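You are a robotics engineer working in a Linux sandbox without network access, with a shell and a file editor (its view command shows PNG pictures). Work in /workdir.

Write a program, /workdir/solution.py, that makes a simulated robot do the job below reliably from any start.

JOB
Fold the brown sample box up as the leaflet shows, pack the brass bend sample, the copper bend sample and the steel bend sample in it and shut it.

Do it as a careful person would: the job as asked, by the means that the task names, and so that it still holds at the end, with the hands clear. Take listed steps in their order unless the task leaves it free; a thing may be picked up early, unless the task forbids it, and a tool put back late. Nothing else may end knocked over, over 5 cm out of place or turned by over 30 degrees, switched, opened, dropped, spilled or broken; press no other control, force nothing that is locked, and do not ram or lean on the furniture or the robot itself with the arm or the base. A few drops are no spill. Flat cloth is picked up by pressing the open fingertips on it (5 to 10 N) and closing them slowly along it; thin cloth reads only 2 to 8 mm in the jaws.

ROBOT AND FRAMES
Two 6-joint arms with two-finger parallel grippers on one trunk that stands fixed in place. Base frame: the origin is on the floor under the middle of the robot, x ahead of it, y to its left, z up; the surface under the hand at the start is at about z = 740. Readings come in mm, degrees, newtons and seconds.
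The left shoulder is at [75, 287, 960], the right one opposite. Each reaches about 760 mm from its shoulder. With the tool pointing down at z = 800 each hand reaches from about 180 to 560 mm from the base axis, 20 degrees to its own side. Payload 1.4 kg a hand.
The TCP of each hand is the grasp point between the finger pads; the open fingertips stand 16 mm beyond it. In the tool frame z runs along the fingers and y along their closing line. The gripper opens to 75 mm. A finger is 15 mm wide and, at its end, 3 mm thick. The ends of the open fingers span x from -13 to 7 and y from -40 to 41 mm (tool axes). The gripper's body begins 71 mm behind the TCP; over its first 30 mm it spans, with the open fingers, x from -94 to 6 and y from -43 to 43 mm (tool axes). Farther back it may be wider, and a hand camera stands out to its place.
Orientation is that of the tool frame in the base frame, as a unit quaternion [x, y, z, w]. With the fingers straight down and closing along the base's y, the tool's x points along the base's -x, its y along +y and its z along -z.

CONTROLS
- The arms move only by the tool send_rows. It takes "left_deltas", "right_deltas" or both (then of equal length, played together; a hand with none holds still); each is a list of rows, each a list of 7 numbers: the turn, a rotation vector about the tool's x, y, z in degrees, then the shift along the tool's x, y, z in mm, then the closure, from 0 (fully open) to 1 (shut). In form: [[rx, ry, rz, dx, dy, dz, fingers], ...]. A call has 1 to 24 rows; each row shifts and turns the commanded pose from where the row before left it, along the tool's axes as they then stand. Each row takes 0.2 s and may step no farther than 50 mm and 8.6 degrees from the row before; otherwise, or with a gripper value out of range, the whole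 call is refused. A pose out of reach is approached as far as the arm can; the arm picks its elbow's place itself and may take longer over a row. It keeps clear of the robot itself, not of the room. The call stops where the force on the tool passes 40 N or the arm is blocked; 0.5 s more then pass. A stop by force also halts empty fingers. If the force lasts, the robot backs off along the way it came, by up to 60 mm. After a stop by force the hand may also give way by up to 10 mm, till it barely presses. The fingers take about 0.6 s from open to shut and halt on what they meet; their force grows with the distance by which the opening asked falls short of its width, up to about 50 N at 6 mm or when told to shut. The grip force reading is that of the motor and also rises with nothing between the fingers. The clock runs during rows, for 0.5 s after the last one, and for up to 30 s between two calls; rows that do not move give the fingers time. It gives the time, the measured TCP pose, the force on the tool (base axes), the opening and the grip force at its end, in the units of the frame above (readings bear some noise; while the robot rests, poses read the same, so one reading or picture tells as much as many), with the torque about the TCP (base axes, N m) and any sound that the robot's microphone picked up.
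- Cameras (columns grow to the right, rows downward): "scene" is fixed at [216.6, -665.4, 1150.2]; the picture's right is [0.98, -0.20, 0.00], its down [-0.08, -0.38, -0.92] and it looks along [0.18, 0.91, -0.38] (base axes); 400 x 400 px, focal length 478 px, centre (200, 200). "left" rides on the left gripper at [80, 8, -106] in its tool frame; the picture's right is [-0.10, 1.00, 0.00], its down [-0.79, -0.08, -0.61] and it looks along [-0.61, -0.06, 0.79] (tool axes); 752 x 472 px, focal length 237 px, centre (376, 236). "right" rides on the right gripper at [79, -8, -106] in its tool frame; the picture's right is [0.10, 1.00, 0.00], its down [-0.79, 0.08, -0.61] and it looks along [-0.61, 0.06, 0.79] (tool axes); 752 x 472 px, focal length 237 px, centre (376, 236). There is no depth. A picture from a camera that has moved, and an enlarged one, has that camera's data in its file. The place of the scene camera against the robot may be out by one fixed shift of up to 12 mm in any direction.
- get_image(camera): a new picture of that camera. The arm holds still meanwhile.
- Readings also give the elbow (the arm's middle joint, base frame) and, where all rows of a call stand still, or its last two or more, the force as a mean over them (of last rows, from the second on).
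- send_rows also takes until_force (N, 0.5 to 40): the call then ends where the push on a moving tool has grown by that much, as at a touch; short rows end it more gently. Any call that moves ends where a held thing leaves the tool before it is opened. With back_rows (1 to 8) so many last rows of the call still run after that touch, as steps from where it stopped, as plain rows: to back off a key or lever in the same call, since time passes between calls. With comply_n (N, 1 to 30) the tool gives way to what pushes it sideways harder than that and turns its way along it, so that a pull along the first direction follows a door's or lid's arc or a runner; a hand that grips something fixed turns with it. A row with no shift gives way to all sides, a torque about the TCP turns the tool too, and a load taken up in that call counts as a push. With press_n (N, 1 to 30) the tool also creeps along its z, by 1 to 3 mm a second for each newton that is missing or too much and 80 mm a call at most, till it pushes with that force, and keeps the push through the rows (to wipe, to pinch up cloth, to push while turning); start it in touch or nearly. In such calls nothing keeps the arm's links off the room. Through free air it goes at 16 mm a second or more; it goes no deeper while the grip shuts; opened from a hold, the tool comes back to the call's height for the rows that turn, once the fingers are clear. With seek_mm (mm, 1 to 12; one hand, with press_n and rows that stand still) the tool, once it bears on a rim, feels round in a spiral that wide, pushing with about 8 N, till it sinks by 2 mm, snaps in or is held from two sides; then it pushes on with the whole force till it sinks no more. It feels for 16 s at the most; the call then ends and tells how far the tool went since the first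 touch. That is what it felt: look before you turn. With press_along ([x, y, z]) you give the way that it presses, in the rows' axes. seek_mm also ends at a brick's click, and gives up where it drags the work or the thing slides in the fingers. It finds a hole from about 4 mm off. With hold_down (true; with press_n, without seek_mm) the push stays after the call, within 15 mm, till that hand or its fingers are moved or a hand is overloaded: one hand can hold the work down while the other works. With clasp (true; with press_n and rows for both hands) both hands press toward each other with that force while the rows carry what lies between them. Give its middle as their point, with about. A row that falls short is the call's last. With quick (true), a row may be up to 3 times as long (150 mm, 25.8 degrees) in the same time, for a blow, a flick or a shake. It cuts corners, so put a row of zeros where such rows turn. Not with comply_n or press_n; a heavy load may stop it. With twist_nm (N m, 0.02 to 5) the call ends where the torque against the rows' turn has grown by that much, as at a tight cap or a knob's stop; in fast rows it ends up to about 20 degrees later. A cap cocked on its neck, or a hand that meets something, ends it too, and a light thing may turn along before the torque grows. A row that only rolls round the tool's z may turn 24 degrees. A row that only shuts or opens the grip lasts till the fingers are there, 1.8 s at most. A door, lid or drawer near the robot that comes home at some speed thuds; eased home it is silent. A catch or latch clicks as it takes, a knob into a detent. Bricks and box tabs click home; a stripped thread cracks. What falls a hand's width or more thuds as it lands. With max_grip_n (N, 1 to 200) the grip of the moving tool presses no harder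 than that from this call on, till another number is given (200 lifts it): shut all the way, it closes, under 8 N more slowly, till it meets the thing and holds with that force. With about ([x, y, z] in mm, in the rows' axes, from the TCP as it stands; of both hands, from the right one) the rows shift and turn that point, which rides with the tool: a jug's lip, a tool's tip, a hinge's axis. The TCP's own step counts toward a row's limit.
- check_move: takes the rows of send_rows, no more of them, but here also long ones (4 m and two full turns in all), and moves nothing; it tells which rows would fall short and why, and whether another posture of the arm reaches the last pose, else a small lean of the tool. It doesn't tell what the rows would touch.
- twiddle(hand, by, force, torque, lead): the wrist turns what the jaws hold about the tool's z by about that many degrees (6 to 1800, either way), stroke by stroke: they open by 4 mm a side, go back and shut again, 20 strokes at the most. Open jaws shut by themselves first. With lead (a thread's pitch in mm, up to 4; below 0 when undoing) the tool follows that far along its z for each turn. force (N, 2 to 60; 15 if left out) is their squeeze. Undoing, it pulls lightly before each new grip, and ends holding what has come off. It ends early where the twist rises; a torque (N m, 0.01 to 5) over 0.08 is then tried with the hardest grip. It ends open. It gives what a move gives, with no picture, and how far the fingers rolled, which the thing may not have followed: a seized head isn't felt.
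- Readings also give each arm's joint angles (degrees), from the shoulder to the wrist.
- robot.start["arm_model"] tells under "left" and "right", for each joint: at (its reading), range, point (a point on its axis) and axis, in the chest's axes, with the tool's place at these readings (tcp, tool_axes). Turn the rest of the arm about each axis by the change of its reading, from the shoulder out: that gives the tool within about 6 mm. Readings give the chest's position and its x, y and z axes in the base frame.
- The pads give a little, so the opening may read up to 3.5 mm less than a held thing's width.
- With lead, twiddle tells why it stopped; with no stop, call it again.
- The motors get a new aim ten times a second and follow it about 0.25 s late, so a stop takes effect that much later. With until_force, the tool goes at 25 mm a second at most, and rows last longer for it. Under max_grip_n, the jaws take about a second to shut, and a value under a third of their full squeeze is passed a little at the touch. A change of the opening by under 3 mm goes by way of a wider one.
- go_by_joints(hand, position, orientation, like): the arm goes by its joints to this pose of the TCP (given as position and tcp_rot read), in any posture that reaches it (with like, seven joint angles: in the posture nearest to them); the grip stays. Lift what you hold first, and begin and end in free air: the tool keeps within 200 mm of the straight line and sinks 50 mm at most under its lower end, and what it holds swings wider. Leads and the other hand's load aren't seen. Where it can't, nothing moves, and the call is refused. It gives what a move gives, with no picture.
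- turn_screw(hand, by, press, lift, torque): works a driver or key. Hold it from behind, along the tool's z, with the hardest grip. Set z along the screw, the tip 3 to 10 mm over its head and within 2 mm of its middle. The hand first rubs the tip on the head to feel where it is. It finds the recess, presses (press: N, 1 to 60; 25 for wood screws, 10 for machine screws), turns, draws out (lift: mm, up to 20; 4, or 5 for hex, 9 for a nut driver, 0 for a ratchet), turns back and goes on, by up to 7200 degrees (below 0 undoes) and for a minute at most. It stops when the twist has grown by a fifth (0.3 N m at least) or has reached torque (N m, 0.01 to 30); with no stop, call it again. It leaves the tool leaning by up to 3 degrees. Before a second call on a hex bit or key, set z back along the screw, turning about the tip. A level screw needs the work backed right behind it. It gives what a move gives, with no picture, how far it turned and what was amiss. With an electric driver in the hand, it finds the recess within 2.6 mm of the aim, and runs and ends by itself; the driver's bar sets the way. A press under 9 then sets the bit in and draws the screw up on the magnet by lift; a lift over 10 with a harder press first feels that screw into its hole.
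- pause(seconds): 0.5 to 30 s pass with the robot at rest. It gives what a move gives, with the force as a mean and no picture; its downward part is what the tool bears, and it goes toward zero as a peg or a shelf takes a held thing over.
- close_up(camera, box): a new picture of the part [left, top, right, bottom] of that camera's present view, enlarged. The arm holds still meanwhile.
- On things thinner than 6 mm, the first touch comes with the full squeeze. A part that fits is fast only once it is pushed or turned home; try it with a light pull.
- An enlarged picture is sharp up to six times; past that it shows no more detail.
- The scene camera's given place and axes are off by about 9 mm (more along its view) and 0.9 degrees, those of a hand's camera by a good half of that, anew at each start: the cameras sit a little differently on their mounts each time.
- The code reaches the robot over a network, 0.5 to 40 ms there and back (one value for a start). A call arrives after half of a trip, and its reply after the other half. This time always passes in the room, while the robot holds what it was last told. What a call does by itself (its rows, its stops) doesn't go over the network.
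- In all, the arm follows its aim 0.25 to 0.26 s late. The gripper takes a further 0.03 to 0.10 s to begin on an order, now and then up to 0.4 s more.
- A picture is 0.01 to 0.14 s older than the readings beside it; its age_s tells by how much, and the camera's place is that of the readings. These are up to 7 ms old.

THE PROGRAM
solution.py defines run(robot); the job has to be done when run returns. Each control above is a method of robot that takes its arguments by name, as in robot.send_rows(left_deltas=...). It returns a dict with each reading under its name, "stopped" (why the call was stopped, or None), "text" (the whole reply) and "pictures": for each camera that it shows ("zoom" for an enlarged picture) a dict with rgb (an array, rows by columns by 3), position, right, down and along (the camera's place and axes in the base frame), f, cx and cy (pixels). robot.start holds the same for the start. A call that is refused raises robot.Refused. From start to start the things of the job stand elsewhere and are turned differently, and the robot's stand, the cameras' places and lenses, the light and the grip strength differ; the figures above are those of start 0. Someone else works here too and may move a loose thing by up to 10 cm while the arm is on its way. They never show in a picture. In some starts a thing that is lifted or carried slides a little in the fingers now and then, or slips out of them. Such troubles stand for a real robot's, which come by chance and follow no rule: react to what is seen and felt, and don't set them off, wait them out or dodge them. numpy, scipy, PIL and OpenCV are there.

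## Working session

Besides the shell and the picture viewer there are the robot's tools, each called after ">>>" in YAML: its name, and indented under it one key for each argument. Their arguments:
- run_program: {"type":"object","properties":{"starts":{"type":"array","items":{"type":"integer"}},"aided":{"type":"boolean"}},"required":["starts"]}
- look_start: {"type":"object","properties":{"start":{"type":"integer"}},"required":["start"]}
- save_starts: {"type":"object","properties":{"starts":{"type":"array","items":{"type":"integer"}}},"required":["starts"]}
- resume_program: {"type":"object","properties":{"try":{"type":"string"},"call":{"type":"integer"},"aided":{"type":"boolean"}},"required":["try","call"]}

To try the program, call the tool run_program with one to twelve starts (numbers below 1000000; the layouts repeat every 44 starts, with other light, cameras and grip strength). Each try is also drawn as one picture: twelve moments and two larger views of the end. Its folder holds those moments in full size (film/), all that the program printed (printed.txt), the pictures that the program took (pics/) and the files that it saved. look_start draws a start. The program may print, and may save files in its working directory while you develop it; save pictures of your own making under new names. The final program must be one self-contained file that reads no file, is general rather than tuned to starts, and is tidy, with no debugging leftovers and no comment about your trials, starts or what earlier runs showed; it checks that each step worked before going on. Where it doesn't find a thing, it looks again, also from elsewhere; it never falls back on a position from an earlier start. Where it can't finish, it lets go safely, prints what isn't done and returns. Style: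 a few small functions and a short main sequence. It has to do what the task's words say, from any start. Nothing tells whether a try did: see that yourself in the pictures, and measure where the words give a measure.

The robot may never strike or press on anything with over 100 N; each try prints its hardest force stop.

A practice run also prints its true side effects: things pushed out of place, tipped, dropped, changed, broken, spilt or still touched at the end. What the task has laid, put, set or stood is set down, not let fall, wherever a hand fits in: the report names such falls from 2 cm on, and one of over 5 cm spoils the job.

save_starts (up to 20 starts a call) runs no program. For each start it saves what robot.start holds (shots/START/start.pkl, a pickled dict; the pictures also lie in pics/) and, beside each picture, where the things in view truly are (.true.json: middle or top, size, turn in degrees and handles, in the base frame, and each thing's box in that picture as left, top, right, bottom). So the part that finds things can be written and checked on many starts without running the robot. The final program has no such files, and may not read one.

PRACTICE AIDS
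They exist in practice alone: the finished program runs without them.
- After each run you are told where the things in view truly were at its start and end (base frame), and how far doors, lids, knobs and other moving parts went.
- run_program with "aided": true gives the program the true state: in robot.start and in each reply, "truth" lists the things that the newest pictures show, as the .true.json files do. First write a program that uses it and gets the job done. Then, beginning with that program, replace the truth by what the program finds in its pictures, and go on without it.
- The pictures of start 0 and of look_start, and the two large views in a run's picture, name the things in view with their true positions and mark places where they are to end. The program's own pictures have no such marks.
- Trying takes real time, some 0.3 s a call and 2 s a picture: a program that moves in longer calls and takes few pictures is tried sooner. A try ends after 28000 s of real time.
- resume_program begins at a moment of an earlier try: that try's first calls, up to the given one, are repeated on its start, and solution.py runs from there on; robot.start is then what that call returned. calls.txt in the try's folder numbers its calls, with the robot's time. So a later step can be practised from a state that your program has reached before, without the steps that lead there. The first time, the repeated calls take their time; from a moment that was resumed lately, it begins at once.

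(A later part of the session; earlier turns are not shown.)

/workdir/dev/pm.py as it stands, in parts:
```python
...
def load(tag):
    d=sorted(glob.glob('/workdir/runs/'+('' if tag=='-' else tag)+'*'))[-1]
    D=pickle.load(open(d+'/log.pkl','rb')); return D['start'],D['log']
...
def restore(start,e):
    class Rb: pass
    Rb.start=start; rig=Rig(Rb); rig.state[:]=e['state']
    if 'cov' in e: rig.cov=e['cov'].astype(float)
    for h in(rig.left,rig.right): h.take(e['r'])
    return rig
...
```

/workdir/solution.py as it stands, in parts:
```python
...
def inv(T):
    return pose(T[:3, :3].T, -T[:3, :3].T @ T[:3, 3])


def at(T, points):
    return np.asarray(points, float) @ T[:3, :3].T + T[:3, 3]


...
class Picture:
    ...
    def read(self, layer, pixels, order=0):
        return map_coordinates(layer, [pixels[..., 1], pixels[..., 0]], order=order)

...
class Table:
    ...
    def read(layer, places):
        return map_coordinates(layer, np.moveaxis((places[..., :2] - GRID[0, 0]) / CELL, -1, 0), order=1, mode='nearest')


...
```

>>> run_program:
  starts: [10,17,14]
  aided: true

```text
start 10: the program ran to its end; ended at 214 s after 257 calls; force stops 1, the hardest at 40 N; side effects: none; picture: runs/069_start10/film.png
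truly, at the start (base frame, mm): brown sample box middle [415.0, 276.0, 742.0], turned -7.0 degrees; brass bend sample middle [592.0, 27.0, 749.0], turned -100.0 degrees; brown sample box inside top [415.0, 278.0, 743.0], turned -7.0 degrees; copper bend sample middle [459.0, -43.0, 749.0], turned -160.0 degrees; steel bend sample middle [627.0, -51.0, 749.0], turned -106.0 degrees; brown sample box left side middle [311.0, 290.0, 742.0], turned to -0.0 degrees (shut 90.0, open 0.0); brown sample box left front ear middle [297.0, 180.0, 742.0], turned to 0.0 degrees (shut 90.0, open 0.0); brown sample box left back ear middle [325.0, 398.0, 742.0], turned to -0.0 degrees (shut 90.0, open 0.0); brown sample box front wall middle [401.0, 167.0, 742.0], turned to 0.0 degrees (shut 90.0, open 0.0); brown sample box wall top middle [397.0, 138.0, 742.0], turned to 0.0 degrees (shut 90.0, open 0.0); brown sample box back wall middle [429.0, 385.0, 742.0], turned to -0.1 degrees (shut 90.0, open 0.0); brown sample box inner wall middle [393.0, 110.0, 742.0], turned to 0.0 degrees (shut 90.0, open 0.0); brown sample box right side middle [519.0, 262.0, 742.0], turned to -0.0 degrees (shut 90.0, open 0.0); brown sample box right front ear middle [504.0, 153.0, 742.0], turned to 0.0 degrees (shut 90.0, open 0.0); brown sample box left lid wing middle [350.0, 504.0, 741.0], turned to 0.0 degrees (shut 90.0, open 0.0); brown sample box right back ear middle [533.0, 371.0, 742.0], turned to -0.0 degrees (shut 90.0, open 0.0)
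truly, at the end (base frame, mm): brown sample box middle [393.0, 147.0, 741.0], turned -4.0 degrees; brass bend sample middle [592.0, 27.0, 749.0], turned -100.0 degrees; brown sample box inside top [394.0, 149.0, 743.0], turned -4.0 degrees; copper bend sample middle [521.0, -91.0, 749.0], turned -155.0 degrees; steel bend sample middle [627.0, -51.0, 749.0], turned -106.0 degrees; brown sample box right side middle [497.0, 139.0, 747.0], turned to 11.8 degrees (shut 90.0, open 0.0); brown sample box right back ear middle [506.0, 248.0, 747.0], turned to 0.3 degrees (shut 90.0, open 0.0); brown sample box right front ear middle [488.0, 29.0, 747.0], turned to 0.1 degrees (shut 90.0, open 0.0); brown sample box back wall middle [402.0, 257.0, 742.0], turned to 0.0 degrees (shut 90.0, open 0.0); brown sample box front wall middle [385.0, 38.0, 742.0], turned to 0.3 degrees (shut 90.0, open 0.0); brown sample box wall top middle [383.0, 9.0, 742.0], turned to 5.5 degrees (shut 90.0, open 0.0); brown sample box inner wall middle [380.0, -19.0, 748.0], turned to 7.9 degrees (shut 90.0, open 0.0); brown sample box left side middle [289.0, 155.0, 742.0], turned to 0.2 degrees (shut 90.0, open 0.0); brown sample box right lid wing middle [504.0, 357.0, 742.0], turned to 0.2 degrees (shut 90.0, open 0.0); brown sample box left back ear middle [298.0, 264.0, 742.0], turned to 0.2 degrees (shut 90.0, open 0.0); brown sample box left front ear middle [281.0, 46.0, 742.0], turned to 0.3 degrees (shut 90.0, open 0.0)
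truly, parts that move: brown sample box left side turns from 90 (shut) to 0 (open) degrees: -0 at the start, -0 to 0.2 on the way, 0.2 at the end; brown sample box left front ear turns from 90 (shut) to 0 (open) degrees: 0 at the start, 0 to 0.3 on the way, 0.3 at the end; brown sample box left back ear turns from 90 (shut) to 0 (open) degrees: -0 at the start, -0 to 0.2 on the way, 0.2 at the end; brown sample box front wall turns from 90 (shut) to 0 (open) degrees: 0 at the start, -0.1 to 0.3 on the way, 0.3 at the end; brown sample box wall top turns from 90 (shut) to 0 (open) degrees: 0 at the start, 0 to 22.7 on the way, 5.5 at the end; brown sample box back wall turns from 90 (shut) to 0 (open) degrees: -0.1 at the start, -0.1 to 0.2 on the way, 0 at the end; brown sample box inner wall turns from 90 (shut) to 0 (open) degrees: 0 at the start, 0 to 27.8 on the way, 7.9 at the end; brown sample box right side turns from 90 (shut) to 0 (open) degrees: -0 at the start, -0 to 11.8 on the way, 11.8 at the end
CKPT survey 60
73 take copper h-1 g26
  saw copper [531. -91.  26.] err [6. 0. 1.] tilt 0
111 drag [418. 276.  -8.] > [398. 145.   0.] = [412. 175.  -8.] [411. 176.  -8.]
142 drag [412. 175.  -8.] > [398. 145.   0.] = [395. 148.  -5.] [392. 147.  -4.]
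152 inner wall 0 g67/14N:0 g60/6N:22 -> 5 (seen 7) [396 140  -5]
171 inner wall 5 g66/15N:5 g58/5N:28 -> 8 (seen 11) [396 142  -5]
194 far side 0 g67/13N:0 g60/0N:11 -> 11 (seen 9) [397 144  -5]
!! 213.6 stopped in row 3 (left hand): the force on the tool passed its limit at 40 N (the readings are from after the 
TROUBLE 213.6 stopped in row 3 (left hand): the force on the tool passed its limit at 40 N (the readings are from after the stop); the commanded pose is now the measured one ['line 1673, in job', 'line 1252, in raise_sides', 'line 1245, in bend']

start 17: the program ran to its end; ended at 57 s after 63 calls; force stops 0; side effects: none; picture: runs/069_start17/film.png
truly, at the start (base frame, mm): brown sample box middle [286.0, 229.0, 741.0], turned -9.0 degrees; brass bend sample middle [438.0, -103.0, 749.0], turned -159.0 degrees; brown sample box inside top [287.0, 231.0, 743.0], turned -9.0 degrees; copper bend sample middle [211.0, -69.0, 749.0], turned -111.0 degrees; steel bend sample middle [340.0, -74.0, 749.0], turned 4.0 degrees; brown sample box right side middle [390.0, 213.0, 741.0], turned to -0.0 degrees (shut 90.0, open 0.0); brown sample box inner wall middle [262.0, 64.0, 741.0], turned to -0.0 degrees (shut 90.0, open 0.0); brown sample box back wall middle [303.0, 338.0, 741.0], turned to -0.0 degrees (shut 90.0, open 0.0); brown sample box front wall middle [270.0, 120.0, 741.0], turned to -0.0 degrees (shut 90.0, open 0.0); brown sample box right back ear middle [406.0, 322.0, 741.0], turned to 0.0 degrees (shut 90.0, open 0.0); brown sample box right front ear middle [373.0, 105.0, 741.0], turned to -0.0 degrees (shut 90.0, open 0.0); brown sample box wall top middle [266.0, 92.0, 741.0], turned to -0.0 degrees (shut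 90.0, open 0.0); brown sample box left side middle [183.0, 244.0, 741.0], turned to -0.0 degrees (shut 90.0, open 0.0); brown sample box left back ear middle [199.0, 352.0, 741.0], turned to 0.0 degrees (shut 90.0, open 0.0); brown sample box left front ear middle [167.0, 136.0, 741.0], turned to -0.0 degrees (shut 90.0, open 0.0); brown sample box lid middle [318.0, 441.0, 741.0], turned to 0.0 degrees (shut 90.0, open 0.0)
truly, at the end (base frame, mm): brown sample box middle [286.0, 229.0, 741.0], turned -9.0 degrees; brass bend sample middle [438.0, -103.0, 749.0], turned -159.0 degrees; brown sample box inside top [287.0, 231.0, 743.0], turned -9.0 degrees; copper bend sample middle [211.0, -69.0, 749.0], turned -111.0 degrees; steel bend sample middle [340.0, -74.0, 749.0], turned 4.0 degrees; brown sample box inner wall middle [262.0, 64.0, 741.0], turned to -0.0 degrees (shut 90.0, open 0.0); brown sample box wall top middle [266.0, 92.0, 741.0], turned to -0.0 degrees (shut 90.0, open 0.0); brown sample box front wall middle [270.0, 120.0, 741.0], turned to -0.0 degrees (shut 90.0, open 0.0); brown sample box right front ear middle [373.0, 105.0, 741.0], turned to -0.0 degrees (shut 90.0, open 0.0); brown sample box left front ear middle [167.0, 136.0, 741.0], turned to -0.0 degrees (shut 90.0, open 0.0); brown sample box back wall middle [303.0, 338.0, 741.0], turned to -0.0 degrees (shut 90.0, open 0.0); brown sample box lid middle [318.0, 441.0, 741.0], turned to 0.0 degrees (shut 90.0, open 0.0); brown sample box left lid wing middle [225.0, 458.0, 741.0], turned to 0.0 degrees (shut 90.0, open 0.0); brown sample box left back ear middle [199.0, 352.0, 741.0], turned to 0.0 degrees (shut 90.0, open 0.0); brown sample box right lid wing middle [412.0,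 430.0, 741.0], turned to 0.0 degrees (shut 90.0, open 0.0); brown sample box right back ear middle [406.0, 322.0, 741.0], turned to 0.0 degrees (shut 90.0, open 0.0)
truly, parts that move: brown sample box right side turns from 90 (shut) to 0 (open) degrees: -0 at the start, -0 to -0 on the way, -0 at the end; brown sample box inner wall turns from 90 (shut) to 0 (open) degrees: -0 at the start, -0 to -0 on the way, -0 at the end; brown sample box back wall turns from 90 (shut) to 0 (open) degrees: -0 at the start, -0 to -0 on the way, -0 at the end; brown sample box front wall turns from 90 (shut) to 0 (open) degrees: -0 at the start, -0 to -0 on the way, -0 at the end; brown sample box right back ear turns from 90 (shut) to 0 (open) degrees: 0 at the start, 0 to 0 on the way, 0 at the end; brown sample box right front ear turns from 90 (shut) to 0 (open) degrees: -0 at the start, -0 to -0 on the way, -0 at the end; brown sample box wall top turns from 90 (shut) to 0 (open) degrees: -0 at the start, -0 to -0 on the way, -0 at the end; brown sample box left side turns from 90 (shut) to 0 (open) degrees: -0 at the start, -0 to -0 on the way, -0 at the end
CKPT survey 60
57 rake copper [204. -70.  70.] [ 264. -144.]
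TROUBLE 57.1 the copper sample is out of reach ['line 1673, in job', 'line 1250, in raise_sides', 'line 1240, in bend']

start 14: the program ran to its end; ended at 341 s after 454 calls; force stops 0; side effects: none; picture: runs/069_start14/film.png
truly, at the start (base frame, mm): brown sample box middle [314.0, 127.0, 742.0], turned -2.0 degrees; brass bend sample middle [486.0, -174.0, 749.0], turned -105.0 degrees; brown sample box inside top [314.0, 129.0, 743.0], turned -2.0 degrees; copper bend sample middle [374.0, -186.0, 749.0], turned -16.0 degrees; steel bend sample middle [502.0, -55.0, 749.0], turned 69.0 degrees; brown sample box inner wall middle [309.0, -40.0, 742.0], turned to 0.0 degrees (shut 90.0, open 0.0); brown sample box left side middle [210.0, 131.0, 742.0], turned to -0.0 degrees (shut 90.0, open 0.0); brown sample box front wall middle [310.0, 18.0, 742.0], turned to 0.0 degrees (shut 90.0, open 0.0); brown sample box left front ear middle [206.0, 21.0, 742.0], turned to 0.0 degrees (shut 90.0, open 0.0); brown sample box wall top middle [310.0, -11.0, 742.0], turned to 0.0 degrees (shut 90.0, open 0.0); brown sample box right front ear middle [415.0, 14.0, 742.0], turned to 0.0 degrees (shut 90.0, open 0.0); brown sample box left back ear middle [213.0, 240.0, 742.0], turned to -0.0 degrees (shut 90.0, open 0.0); brown sample box back wall middle [318.0, 237.0, 742.0], turned to -0.1 degrees (shut 90.0, open 0.0); brown sample box right side middle [419.0, 124.0, 742.0], turned to -0.0 degrees (shut 90.0, open 0.0); brown sample box right back ear middle [422.0, 233.0, 742.0], turned to -0.0 degrees (shut 90.0, open 0.0); brown sample box lid middle [321.0, 341.0, 741.0], turned to 0.1 degrees (shut 90.0, open 0.0)
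truly, at the end (base frame, mm): brown sample box middle [395.0, 139.0, 741.0], turned 3.0 degrees; brass bend sample middle [486.0, -174.0, 749.0], turned -105.0 degrees; brown sample box inside top [395.0, 141.0, 743.0], turned 3.0 degrees; copper bend sample middle [374.0, -213.0, 749.0], turned 16.0 degrees; steel bend sample middle [526.0, -96.0, 749.0], turned 24.0 degrees; brown sample box right side middle [497.0, 143.0, 754.0], turned to 28.5 degrees (shut 90.0, open 0.0); brown sample box right front ear middle [501.0, 33.0, 754.0], turned to 0.1 degrees (shut 90.0, open 0.0); brown sample box right back ear middle [492.0, 252.0, 754.0], turned to 0.1 degrees (shut 90.0, open 0.0); brown sample box front wall middle [400.0, 29.0, 742.0], turned to 0.5 degrees (shut 90.0, open 0.0); leaflet middle [682.0, 128.0, 873.0], turned -92.0 degrees; brown sample box wall top middle [401.0, 0.0, 742.0], turned to 3.7 degrees (shut 90.0, open 0.0); brown sample box back wall middle [390.0, 248.0, 742.0], turned to 0.0 degrees (shut 90.0, open 0.0); brown sample box inner wall middle [402.0, -27.0, 749.0], turned to 10.6 degrees (shut 90.0, open 0.0); brown sample box left side middle [291.0, 134.0, 742.0], turned to 0.2 degrees (shut 90.0, open 0.0); brown sample box left front ear middle [296.0, 24.0, 742.0], turned to 0.4 degrees (shut 90.0, open 0.0); brown sample box right lid wing middle [480.0, 360.0, 742.0], turned to 0.1 degrees (shut 90.0, open 0.0)
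truly, parts that move: brown sample box inner wall turns from 90 (shut) to 0 (open) degrees: 0 at the start, 0 to 33.7 on the way, 10.6 at the end; brown sample box left side turns from 90 (shut) to 0 (open) degrees: -0 at the start, -0 to 0.2 on the way, 0.2 at the end; brown sample box front wall turns from 90 (shut) to 0 (open) degrees: 0 at the start, -0.1 to 0.5 on the way, 0.5 at the end; brown sample box left front ear turns from 90 (shut) to 0 (open) degrees: 0 at the start, 0 to 0.4 on the way, 0.4 at the end; brown sample box wall top turns from 90 (shut) to 0 (open) degrees: 0 at the start, 0 to 18.2 on the way, 3.7 at the end; brown sample box right front ear turns from 90 (shut) to 0 (open) degrees: 0 at the start, 0 to 0.1 on the way, 0.1 at the end; brown sample box left back ear turns from 90 (shut) to 0 (open) degrees: -0 at the start, -0 to 0.2 on the way, 0.2 at the end; brown sample box back wall turns from 90 (shut) to 0 (open) degrees: -0.1 at the start, -0.1 to 0.1 on the way, 0 at the end
CKPT survey 60
73 take copper h-1 g26
103 take steel h1 g36
138 drag [311. 131.  -1.] > [398. 145.   0.] = [383. 141.   3.] [388. 136.   2.]
150 inner wall -0 g66/11N:0 g60/6N:25 -> 6 (seen 5) [383 139   3]
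169 inner wall 6 g65/0N:6 g59/4N:27 -> 7 (seen 7) [383 140   3]
187 inner wall 7 g65/0N:7 g58/7N:34 -> 11 (seen 12) [384 139   3]
208 far side 0 g66/4N:1 g60/0N:1 -> 1 (seen -0) [386 141   3]
226 far side 1 g67/14N:1 g62/7N:37 -> 13 (seen 11) [388 141   3]
243 far side 13 g63/14N:13 g58/6N:46 -> 17 (seen 16) [389 141   3]
261 far side 17 g63/12N:18 g56/6N:52 -> 21 (seen 20) [390 141   3]
279 far side 21 g60/8N:22 g54/1N:56 -> 24 (seen 23) [390 142   3]
295 far side 24 g61/7N:24 g53/0N:59 -> 25 (seen 25) [391 141   3]
313 far side 25 g62/6N:28 g52/0N:63 -> 28 (seen 27) [391 141   3]
332 far side 28 g62/1N:29 g51/0N:59 -> 28 (seen 28) [390 141   3]
TROUBLE 340.6 the far side does not stay bent ['line 1673, in job', 'line 1252, in raise_sides', 'line 1246, in bend']
```

```bash
cd /workdir; python3 - <<'E'
import sys; sys.argv=['x']; exec(open('/workdir/dev/pm.py').read().split("if __name__")[0])
for run,t0,t1 in(('069_start10',186,215),('069_start14',200,210)):
  start,L=load(run)
  for e in L:
    if t0<e['r']['clock']<t1 and e['kind']=='send_rows':
        rig=restore(start,e); a=e['arms']['left']; B=inv(rig.box)
        print('%.1f'%e['r']['clock'],at(B@rig.left.pose,a['point']).round(),at(B@a['goal'],a['point']).round(),a['push'].round(),np.round(e['r']['left_ft_force']),round(rig.left.gap),round(rig.left.grip),round(e['true'].get('far side',0)))
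E
sed -n '/^def hold/,/^def fold_ear/p' dev/src_067/e_steps.py | head -5; grep -n "sweep\|hold(" runs/049_start13/solution.py | tail -4
```

```text
186.3 [64. -0. 80.] [59.  0. 78.] [0. 0. 0.] [-4.  3. -1.] 75 0 0
187.8 [60.  1. 14.] [59.  0. 12.] [0. 0. 0.] [ 1. -1.  2.] 75 0 0
188.8 [58.  2. 10.] [59.  0. 12.] [0. 0. 0.] [-4.  2.  0.] 75 0 0
189.7 [58.  1. 10.] [59.  0. 12.] [0. 0. 0.] [ 1. -0. -1.] 75 0 0
191.3 [58.  1.  4.] [59.  0. -2.] [0. 0. 0.] [-1. -1.  6.] 75 0 0
193.0 [58. -1.  3.] [59.  0.  3.] [  0.   0. -22.] [-7.  3. 19.] 74 0 0
194.0 [59. -1.  3.] [59.  0.  3.] [  1.  -0. -22.] [-7.  1. 20.] 74 0 0
195.1 [62. -1.  2.] [59.  0.  3.] [  1.  -0. -22.] [ 1. -1. 21.] 67 13 0
197.4 [55.  0.  0.] [59. -0.  3.] [  1.  -0. -22.] [-2.  1. 21.] 60 0 11
198.8 [59.  1.  1.] [59. -0.  3.] [  1.  -0. -22.] [-5.  3. 26.] 74 0 11
200.2 [62.  1.  3.] [59. -0.  3.] [0. 0. 0.] [-3.  0.  6.] 75 0 11
201.7 [60.  3. 64.] [59. -0. 68.] [0. 0. 0.] [-1.  1. -1.] 75 0 11
203.5 [112. -22.  86.] [107. -20.  85.] [0. 0. 0.] [-1.  0.  0.] 75 0 11
204.7 [64.  0. 76.] [58. -0. 78.] [0. 0. 0.] [-6.  2. -0.] 75 0 11
206.2 [58.  4. 10.] [58. -0. 12.] [0. 0. 0.] [-1. -0.  1.] 75 0 11
207.1 [58.  1. 10.] [58. -0. 12.] [0. 0. 0.] [ 2. -1. -1.] 75 0 11
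208.1 [59.  2. 10.] [58. -0. 12.] [0. 0. 0.] [ 3. -1. -1.] 75 0 11
209.6 [60.  1.  3.] [58. -0. -2.] [0. 0. 0.] [ 2. -2.  5.] 75 0 11
211.4 [60. -1.  2.] [58. -0.  3.] [  0.   0. -22.] [-2.  2. 19.] 75 1 11
212.3 [60. -0.  2.] [58. -0.  3.] [  1.  -0. -22.] [-1.  1. 19.] 75 2 11
213.6 [62.  0.  3.] [58.  0.  3.] [  1.  -0. -22.] [-4.  1.  1.] 70 0 12
201.2 [60.  1. 75.] [59.  0. 78.] [0. 0. 0.] [ 6. -2.  0.] 75 0 0
202.7 [60.  1. 10.] [59.  0. 12.] [0. 0. 0.] [-0. -0.  0.] 75 0 0
203.7 [59. -0. 11.] [59.  0. 12.] [0. 0. 0.] [ 4. -3. -1.] 75 0 0
205.2 [60. -2.  3.] [59.  0. -2.] [0. 0. 0.] [-0.  1.  5.] 75 0 0
207.0 [60. -2.  0.] [59.  0.  3.] [  0.   0. -22.] [-2. -0. 17.] 75 0 0
208.0 [61. -1.  0.] [59.  0.  3.] [  1.   0. -22.] [-3. -1. 17.] 75 0 0
209.1 [62. -2.  0.] [59.  0.  3.] [  1.   0. -22.] [ 2. -2. 20.] 66 4 1
def hold(rig, arm, place):
    """Presses the card down with the shut fingers, leaning away from the other hand."""
    arm.opening, arm.point = 0, TIP
    goal = rig.tool((*place, CARD), 0, 30 if arm is rig.left else -30, -5)
    rig.go(arm, raised(goal, 85), max_grip_n=20)
760:def sweep(rig, arm, holder, name):
954:    park(rig, L); hold(rig, R, (-5, -45))
956:        sweep(rig, L, R, name); L.point = TIP
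961:    hold(rig, L, (0, 20))
```

```bash
cd /workdir; ls; wc -l src/*.py dev/*.py | tail -50; cat dev/mk2; cat dev/hooks.py
```

```text
__pycache__
dev
pics
runs
shots
solution.py
src
start0
   112 src/h_lid.py
    22 dev/armfit.py
    13 dev/bodyfit.py
    19 dev/calprep.py
   196 dev/core.py
    17 dev/e1.py
    15 dev/e10.py
    20 dev/e11.py
    21 dev/e12.py
    29 dev/e13.py
    34 dev/e14.py
    30 dev/e2.py
    19 dev/e3.py
    17 dev/e4.py
    20 dev/e5.py
    17 dev/e6.py
    16 dev/e7.py
    13 dev/e8.py
    17 dev/e9.py
     8 dev/ed.py
    96 dev/hooks.py
    40 dev/kin.py
    10 dev/lg.py
    10 dev/lg2.py
    37 dev/lib0.py
    20 dev/mock.py
    71 dev/mock2.py
    17 dev/mont.py
    33 dev/pm.py
    21 dev/reach.py
    18 dev/reach2.py
    24 dev/scan.py
    22 dev/t_col.py
    20 dev/t_fit.py
    12 dev/t_s.py
    18 dev/top.py
    51 dev/vis0.py
    13 dev/vis1.py
    15 dev/x1.py
    25 dev/x2.py
    39 dev/x3.py
    10 dev/x4.py
    12 dev/x5.py
    14 dev/x6.py
    30 dev/x7.py
    13 dev/x8.py
     5 dev/x9.py
     8 dev/y1.py
     1 dev/y2.py
  2826 total
cd /workdir; cat src/[a-y]_*.py dev/hooks.py dev/$1.py > solution.py; python3 -m py_compile solution.py; [ -n "$2" ] && python3 dev/mock2.py $2 | cut -c1-200 | head -${3:-15}


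# ================================================================ development only
import pickle, time
np.set_printoptions(precision=1, suppress=True, linewidth=220)
TRUE = {'near': 'left', 'far': 'right'}
def true_name(n): return 'brown sample box ' + {'tuck': 'lid flap', 'near wing': 'left lid wing', 'far wing': 'right lid wing'}.get(n, ' '.join(TRUE.get(w, w) for w in n.split()))
class Spy:
    def __init__(s, robot):
        s.r, s.start, s.Refused, s.calls, s.log, s.rig, s.last, s.truth = robot, robot.start, robot.Refused, 0, [], None, robot.start, {}
        s.truth.update({t['name']: t for t in robot.start.get('truth') or []})
    def __getattr__(s, n):
        def call(**k):
            r = getattr(s.r, n)(**k); s.calls += 1
            if n == 'check_move': return r
            s.truth.update({t['name']: t for t in r.get('truth') or []})
            e = dict(kind=n, call=s.calls, state=s.rig.state.copy(), opt={a: b for a, b in k.items() if 'deltas' not in a}, true={a: s.truth[true_name(a)]['now'] for a in NAMES[1:] if true_name(a) in s.truth}, tbox=s.truth.get('brown sample box'))
            if n in ('get_image', 'close_up'):
                p = dict(list(r['pictures'].values())[0]); p['rgb'] = cv2.imencode('.jpg', p['rgb'], [cv2.IMWRITE_JPEG_QUALITY, 96, cv2.IMWRITE_JPEG_SAMPLING_FACTOR, 0x111111])[1]; e['pic'] = p; e['cov'] = s.rig.cov.astype(np.float32)
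            else:
                s.last = r
                odd = [l[:110] for l in r['text'].split('\n') if re.search('click|thud|sound|hear|stopped in|reach', l)]
                if odd: print('!!', r['clock'], *odd)
            e['r'] = {a: v for a, v in s.last.items() if a not in ('pictures', 'text', 'truth', 'arm_model')}
            e['arms'] = {h.name: dict(goal=h.goal, point=h.point, push=h.push, ordered=h.ordered, opening=h.opening) for h in (s.rig.left, s.rig.right)}
            s.log.append(e); return r
        return call
    def now(s, n): return s.truth.get(true_name(n), {}).get('now', np.nan)
def ab(n): return ''.join(w[0] for w in n.split()).upper() + ('g' if 'wing' in n else '')
SHOWN = {}
def angles(rig, least=1.5):
    new = {n: rig.robot.now(n) for n in NAMES[1:] if abs(rig.robot.now(n) - SHOWN.get(n, 0)) > least}; SHOWN.update(new)
    return ' '.join('%s=%.0f' % (ab(n), a) for n, a in new.items())
LINE = []
def note(what, rig, arm, name, tag):
    z = (inv(rig.box) @ arm.pose)[:3, 2]
    if tag == 'land': LINE[:] = ['%.0f %s %.0f' % (rig.robot.last['clock'], name, rig.robot.now(name))]
    elif tag == 'end':
        print(*LINE, '-> %.0f (seen %.0f)' % (rig.robot.now(name), rig.angle(name)), rig.state[PLACE].round().astype(int))
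    else: LINE.append('g%.0f/%.0fN:%.0f' % (arm.gap, arm.grip, rig.robot.now(name)))
_fit_box = fit_box
def fit_box(rig, eye, picture, *a, **k):
    before = (inv(rig.box) @ eye.pose)[:3, 3] if hasattr(eye, 'pose') else 0
    r = _fit_box(rig, eye, picture, *a, **k)
    if hasattr(eye, 'pose') and (VERBOSE or r[0] < 3 * r[1] + 20): print('  look', eye.name, r, (inv(rig.box) @ eye.pose)[:3, 3] - before, rig.state[PLACE])
    return r
VERBOSE = False
def ckpt(rig, name):
    spy = rig.robot; rig.robot = None; pickle.dump((rig, spy.calls, spy.truth), open(name + '.ck', 'wb')) if False else None
    d = {k: (v if k not in ('left', 'right', 'scene') else None) for k, v in vars(rig).items()}
    arms = {h.name: {k: v for k, v in vars(h).items() if k not in ('chain', 'state')} for h in (rig.left, rig.right)}
    start = {k: v for k, v in (rig.first if hasattr(rig, 'first') else spy.start).items()}
    d['table'] = rig.table and vars(rig.table)
    d.pop('first', None); pickle.dump((d, arms, spy.calls, spy.truth, start), open(name + '.ck', 'wb')); rig.robot = spy; print('CKPT', name, spy.calls)
def begin(robot, path=None):
    spy = Spy(robot)
    if path:
        d, arms, spy.calls, spy.truth, start = pickle.load(open('/workdir/runs/' + path + '.ck', 'rb')); spy.start = start
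    rig = Rig(spy); spy.rig = rig; rig.first = spy.start
    if path:
        rig.state[:] = d.pop('state'); vars(rig).update({k: v for k, v in d.items() if v is not None})
        for h in (rig.left, rig.right): vars(h).update(arms[h.name])
        for h in (rig.left, rig.right): h.calibrated = True
        if rig.table: t = Table.__new__(Table); vars(t).update(rig.table); rig.table = t
    return rig
def guarded(rig, f):
    import traceback
    try: f(rig)
    except (Trouble, AssertionError) as e: print('TROUBLE', rig.robot.last['clock'], e, traceback.format_exc().split('\n')[3::2][-6:-2] and [l.strip().split(', ', 1)[-1] for l in traceback.format_exc().split('\n') if l.strip().startswith('File')][1:4])
    finally: pickle.dump(dict(log=rig.robot.log, start=rig.first), open('log.pkl', 'wb'))
def rep(rig, arm, tag=''):
    print('%.0f' % rig.robot.last['clock'], tag, arm.name[0], '%.0f,%.0f,%.0f' % tuple(rig.where(arm)), 'F%.0f,%.0f,%.0f' % tuple(-(np.array(rig.robot.last[arm.name + '_ft_force']) @ rig.box[:3, :3])), 'g%.0f/%.0f' % (arm.gap, arm.grip), angles(rig))
def peek(rig, half=150, c=(0, 0, 30)):
    p = rig.scene.picture; X = at(inv(p.given) @ rig.box, c); x = p.pixels(X); k = half * p.f / X[2]
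    rig.picture(rig.scene, [int(np.clip(v, 0, 400)) for v in (x[0] - k, x[1] - k, x[0] + k, x[1] + k)])
def note2(rig, arm, name, height): print('%.0f take' % rig.robot.last['clock'], name, 'h%.0f g%.0f' % (height, arm.gap))
def tbox(rig): t = rig.robot.truth.get('brown sample box'); return vec(*t['centre'][:2], t['yaw']) if t else vec(0, 0, 0)
_find_sample, _drag, _rake = find_sample, drag, rake
def find_sample(rig, name):
    p = _find_sample(rig, name); t = rig.robot.truth.get(name + ' bend sample')
    if t:
        e = np.r_[p[:2] - t['centre'][:2] - (rig.state[PLACE] - tbox(rig))[:2], (p[2] - t['yaw'] + 90) % 180 - 90]
        if VERBOSE or abs(e).max() > 6 or t['tilt'] > 10: print('  saw', name, p.round(), 'err', e.round(), 'tilt', t['tilt'])
    return p
def drag(rig, target):
    a = rig.state[PLACE]; _drag(rig, target); print('%.0f drag' % rig.robot.last['clock'], a.round(), '>', target, '=', rig.state[PLACE].round(), tbox(rig))
def rake(rig, name, spot): print('%.0f rake' % rig.robot.last['clock'], name, rig.samples[name].round(), spot.round()); _rake(rig, name, spot)
_tow = tow
def tow(rig, target):
    a = rig.state[PLACE]; _tow(rig, target); print('%.0f tow' % rig.robot.last['clock'], a.round(), '>', target, '=', rig.state[PLACE].round())
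STEPS = [survey, raise_sides, fold_front_ears, roll_front, fold_back_ears, pack_samples, crease_lid, shut_box]
def steps(first, last):
    def job(rig):
        angles(rig)
        for step in STEPS[first:last + 1]: step(rig); ckpt(rig, step.__name__)
    return job
```

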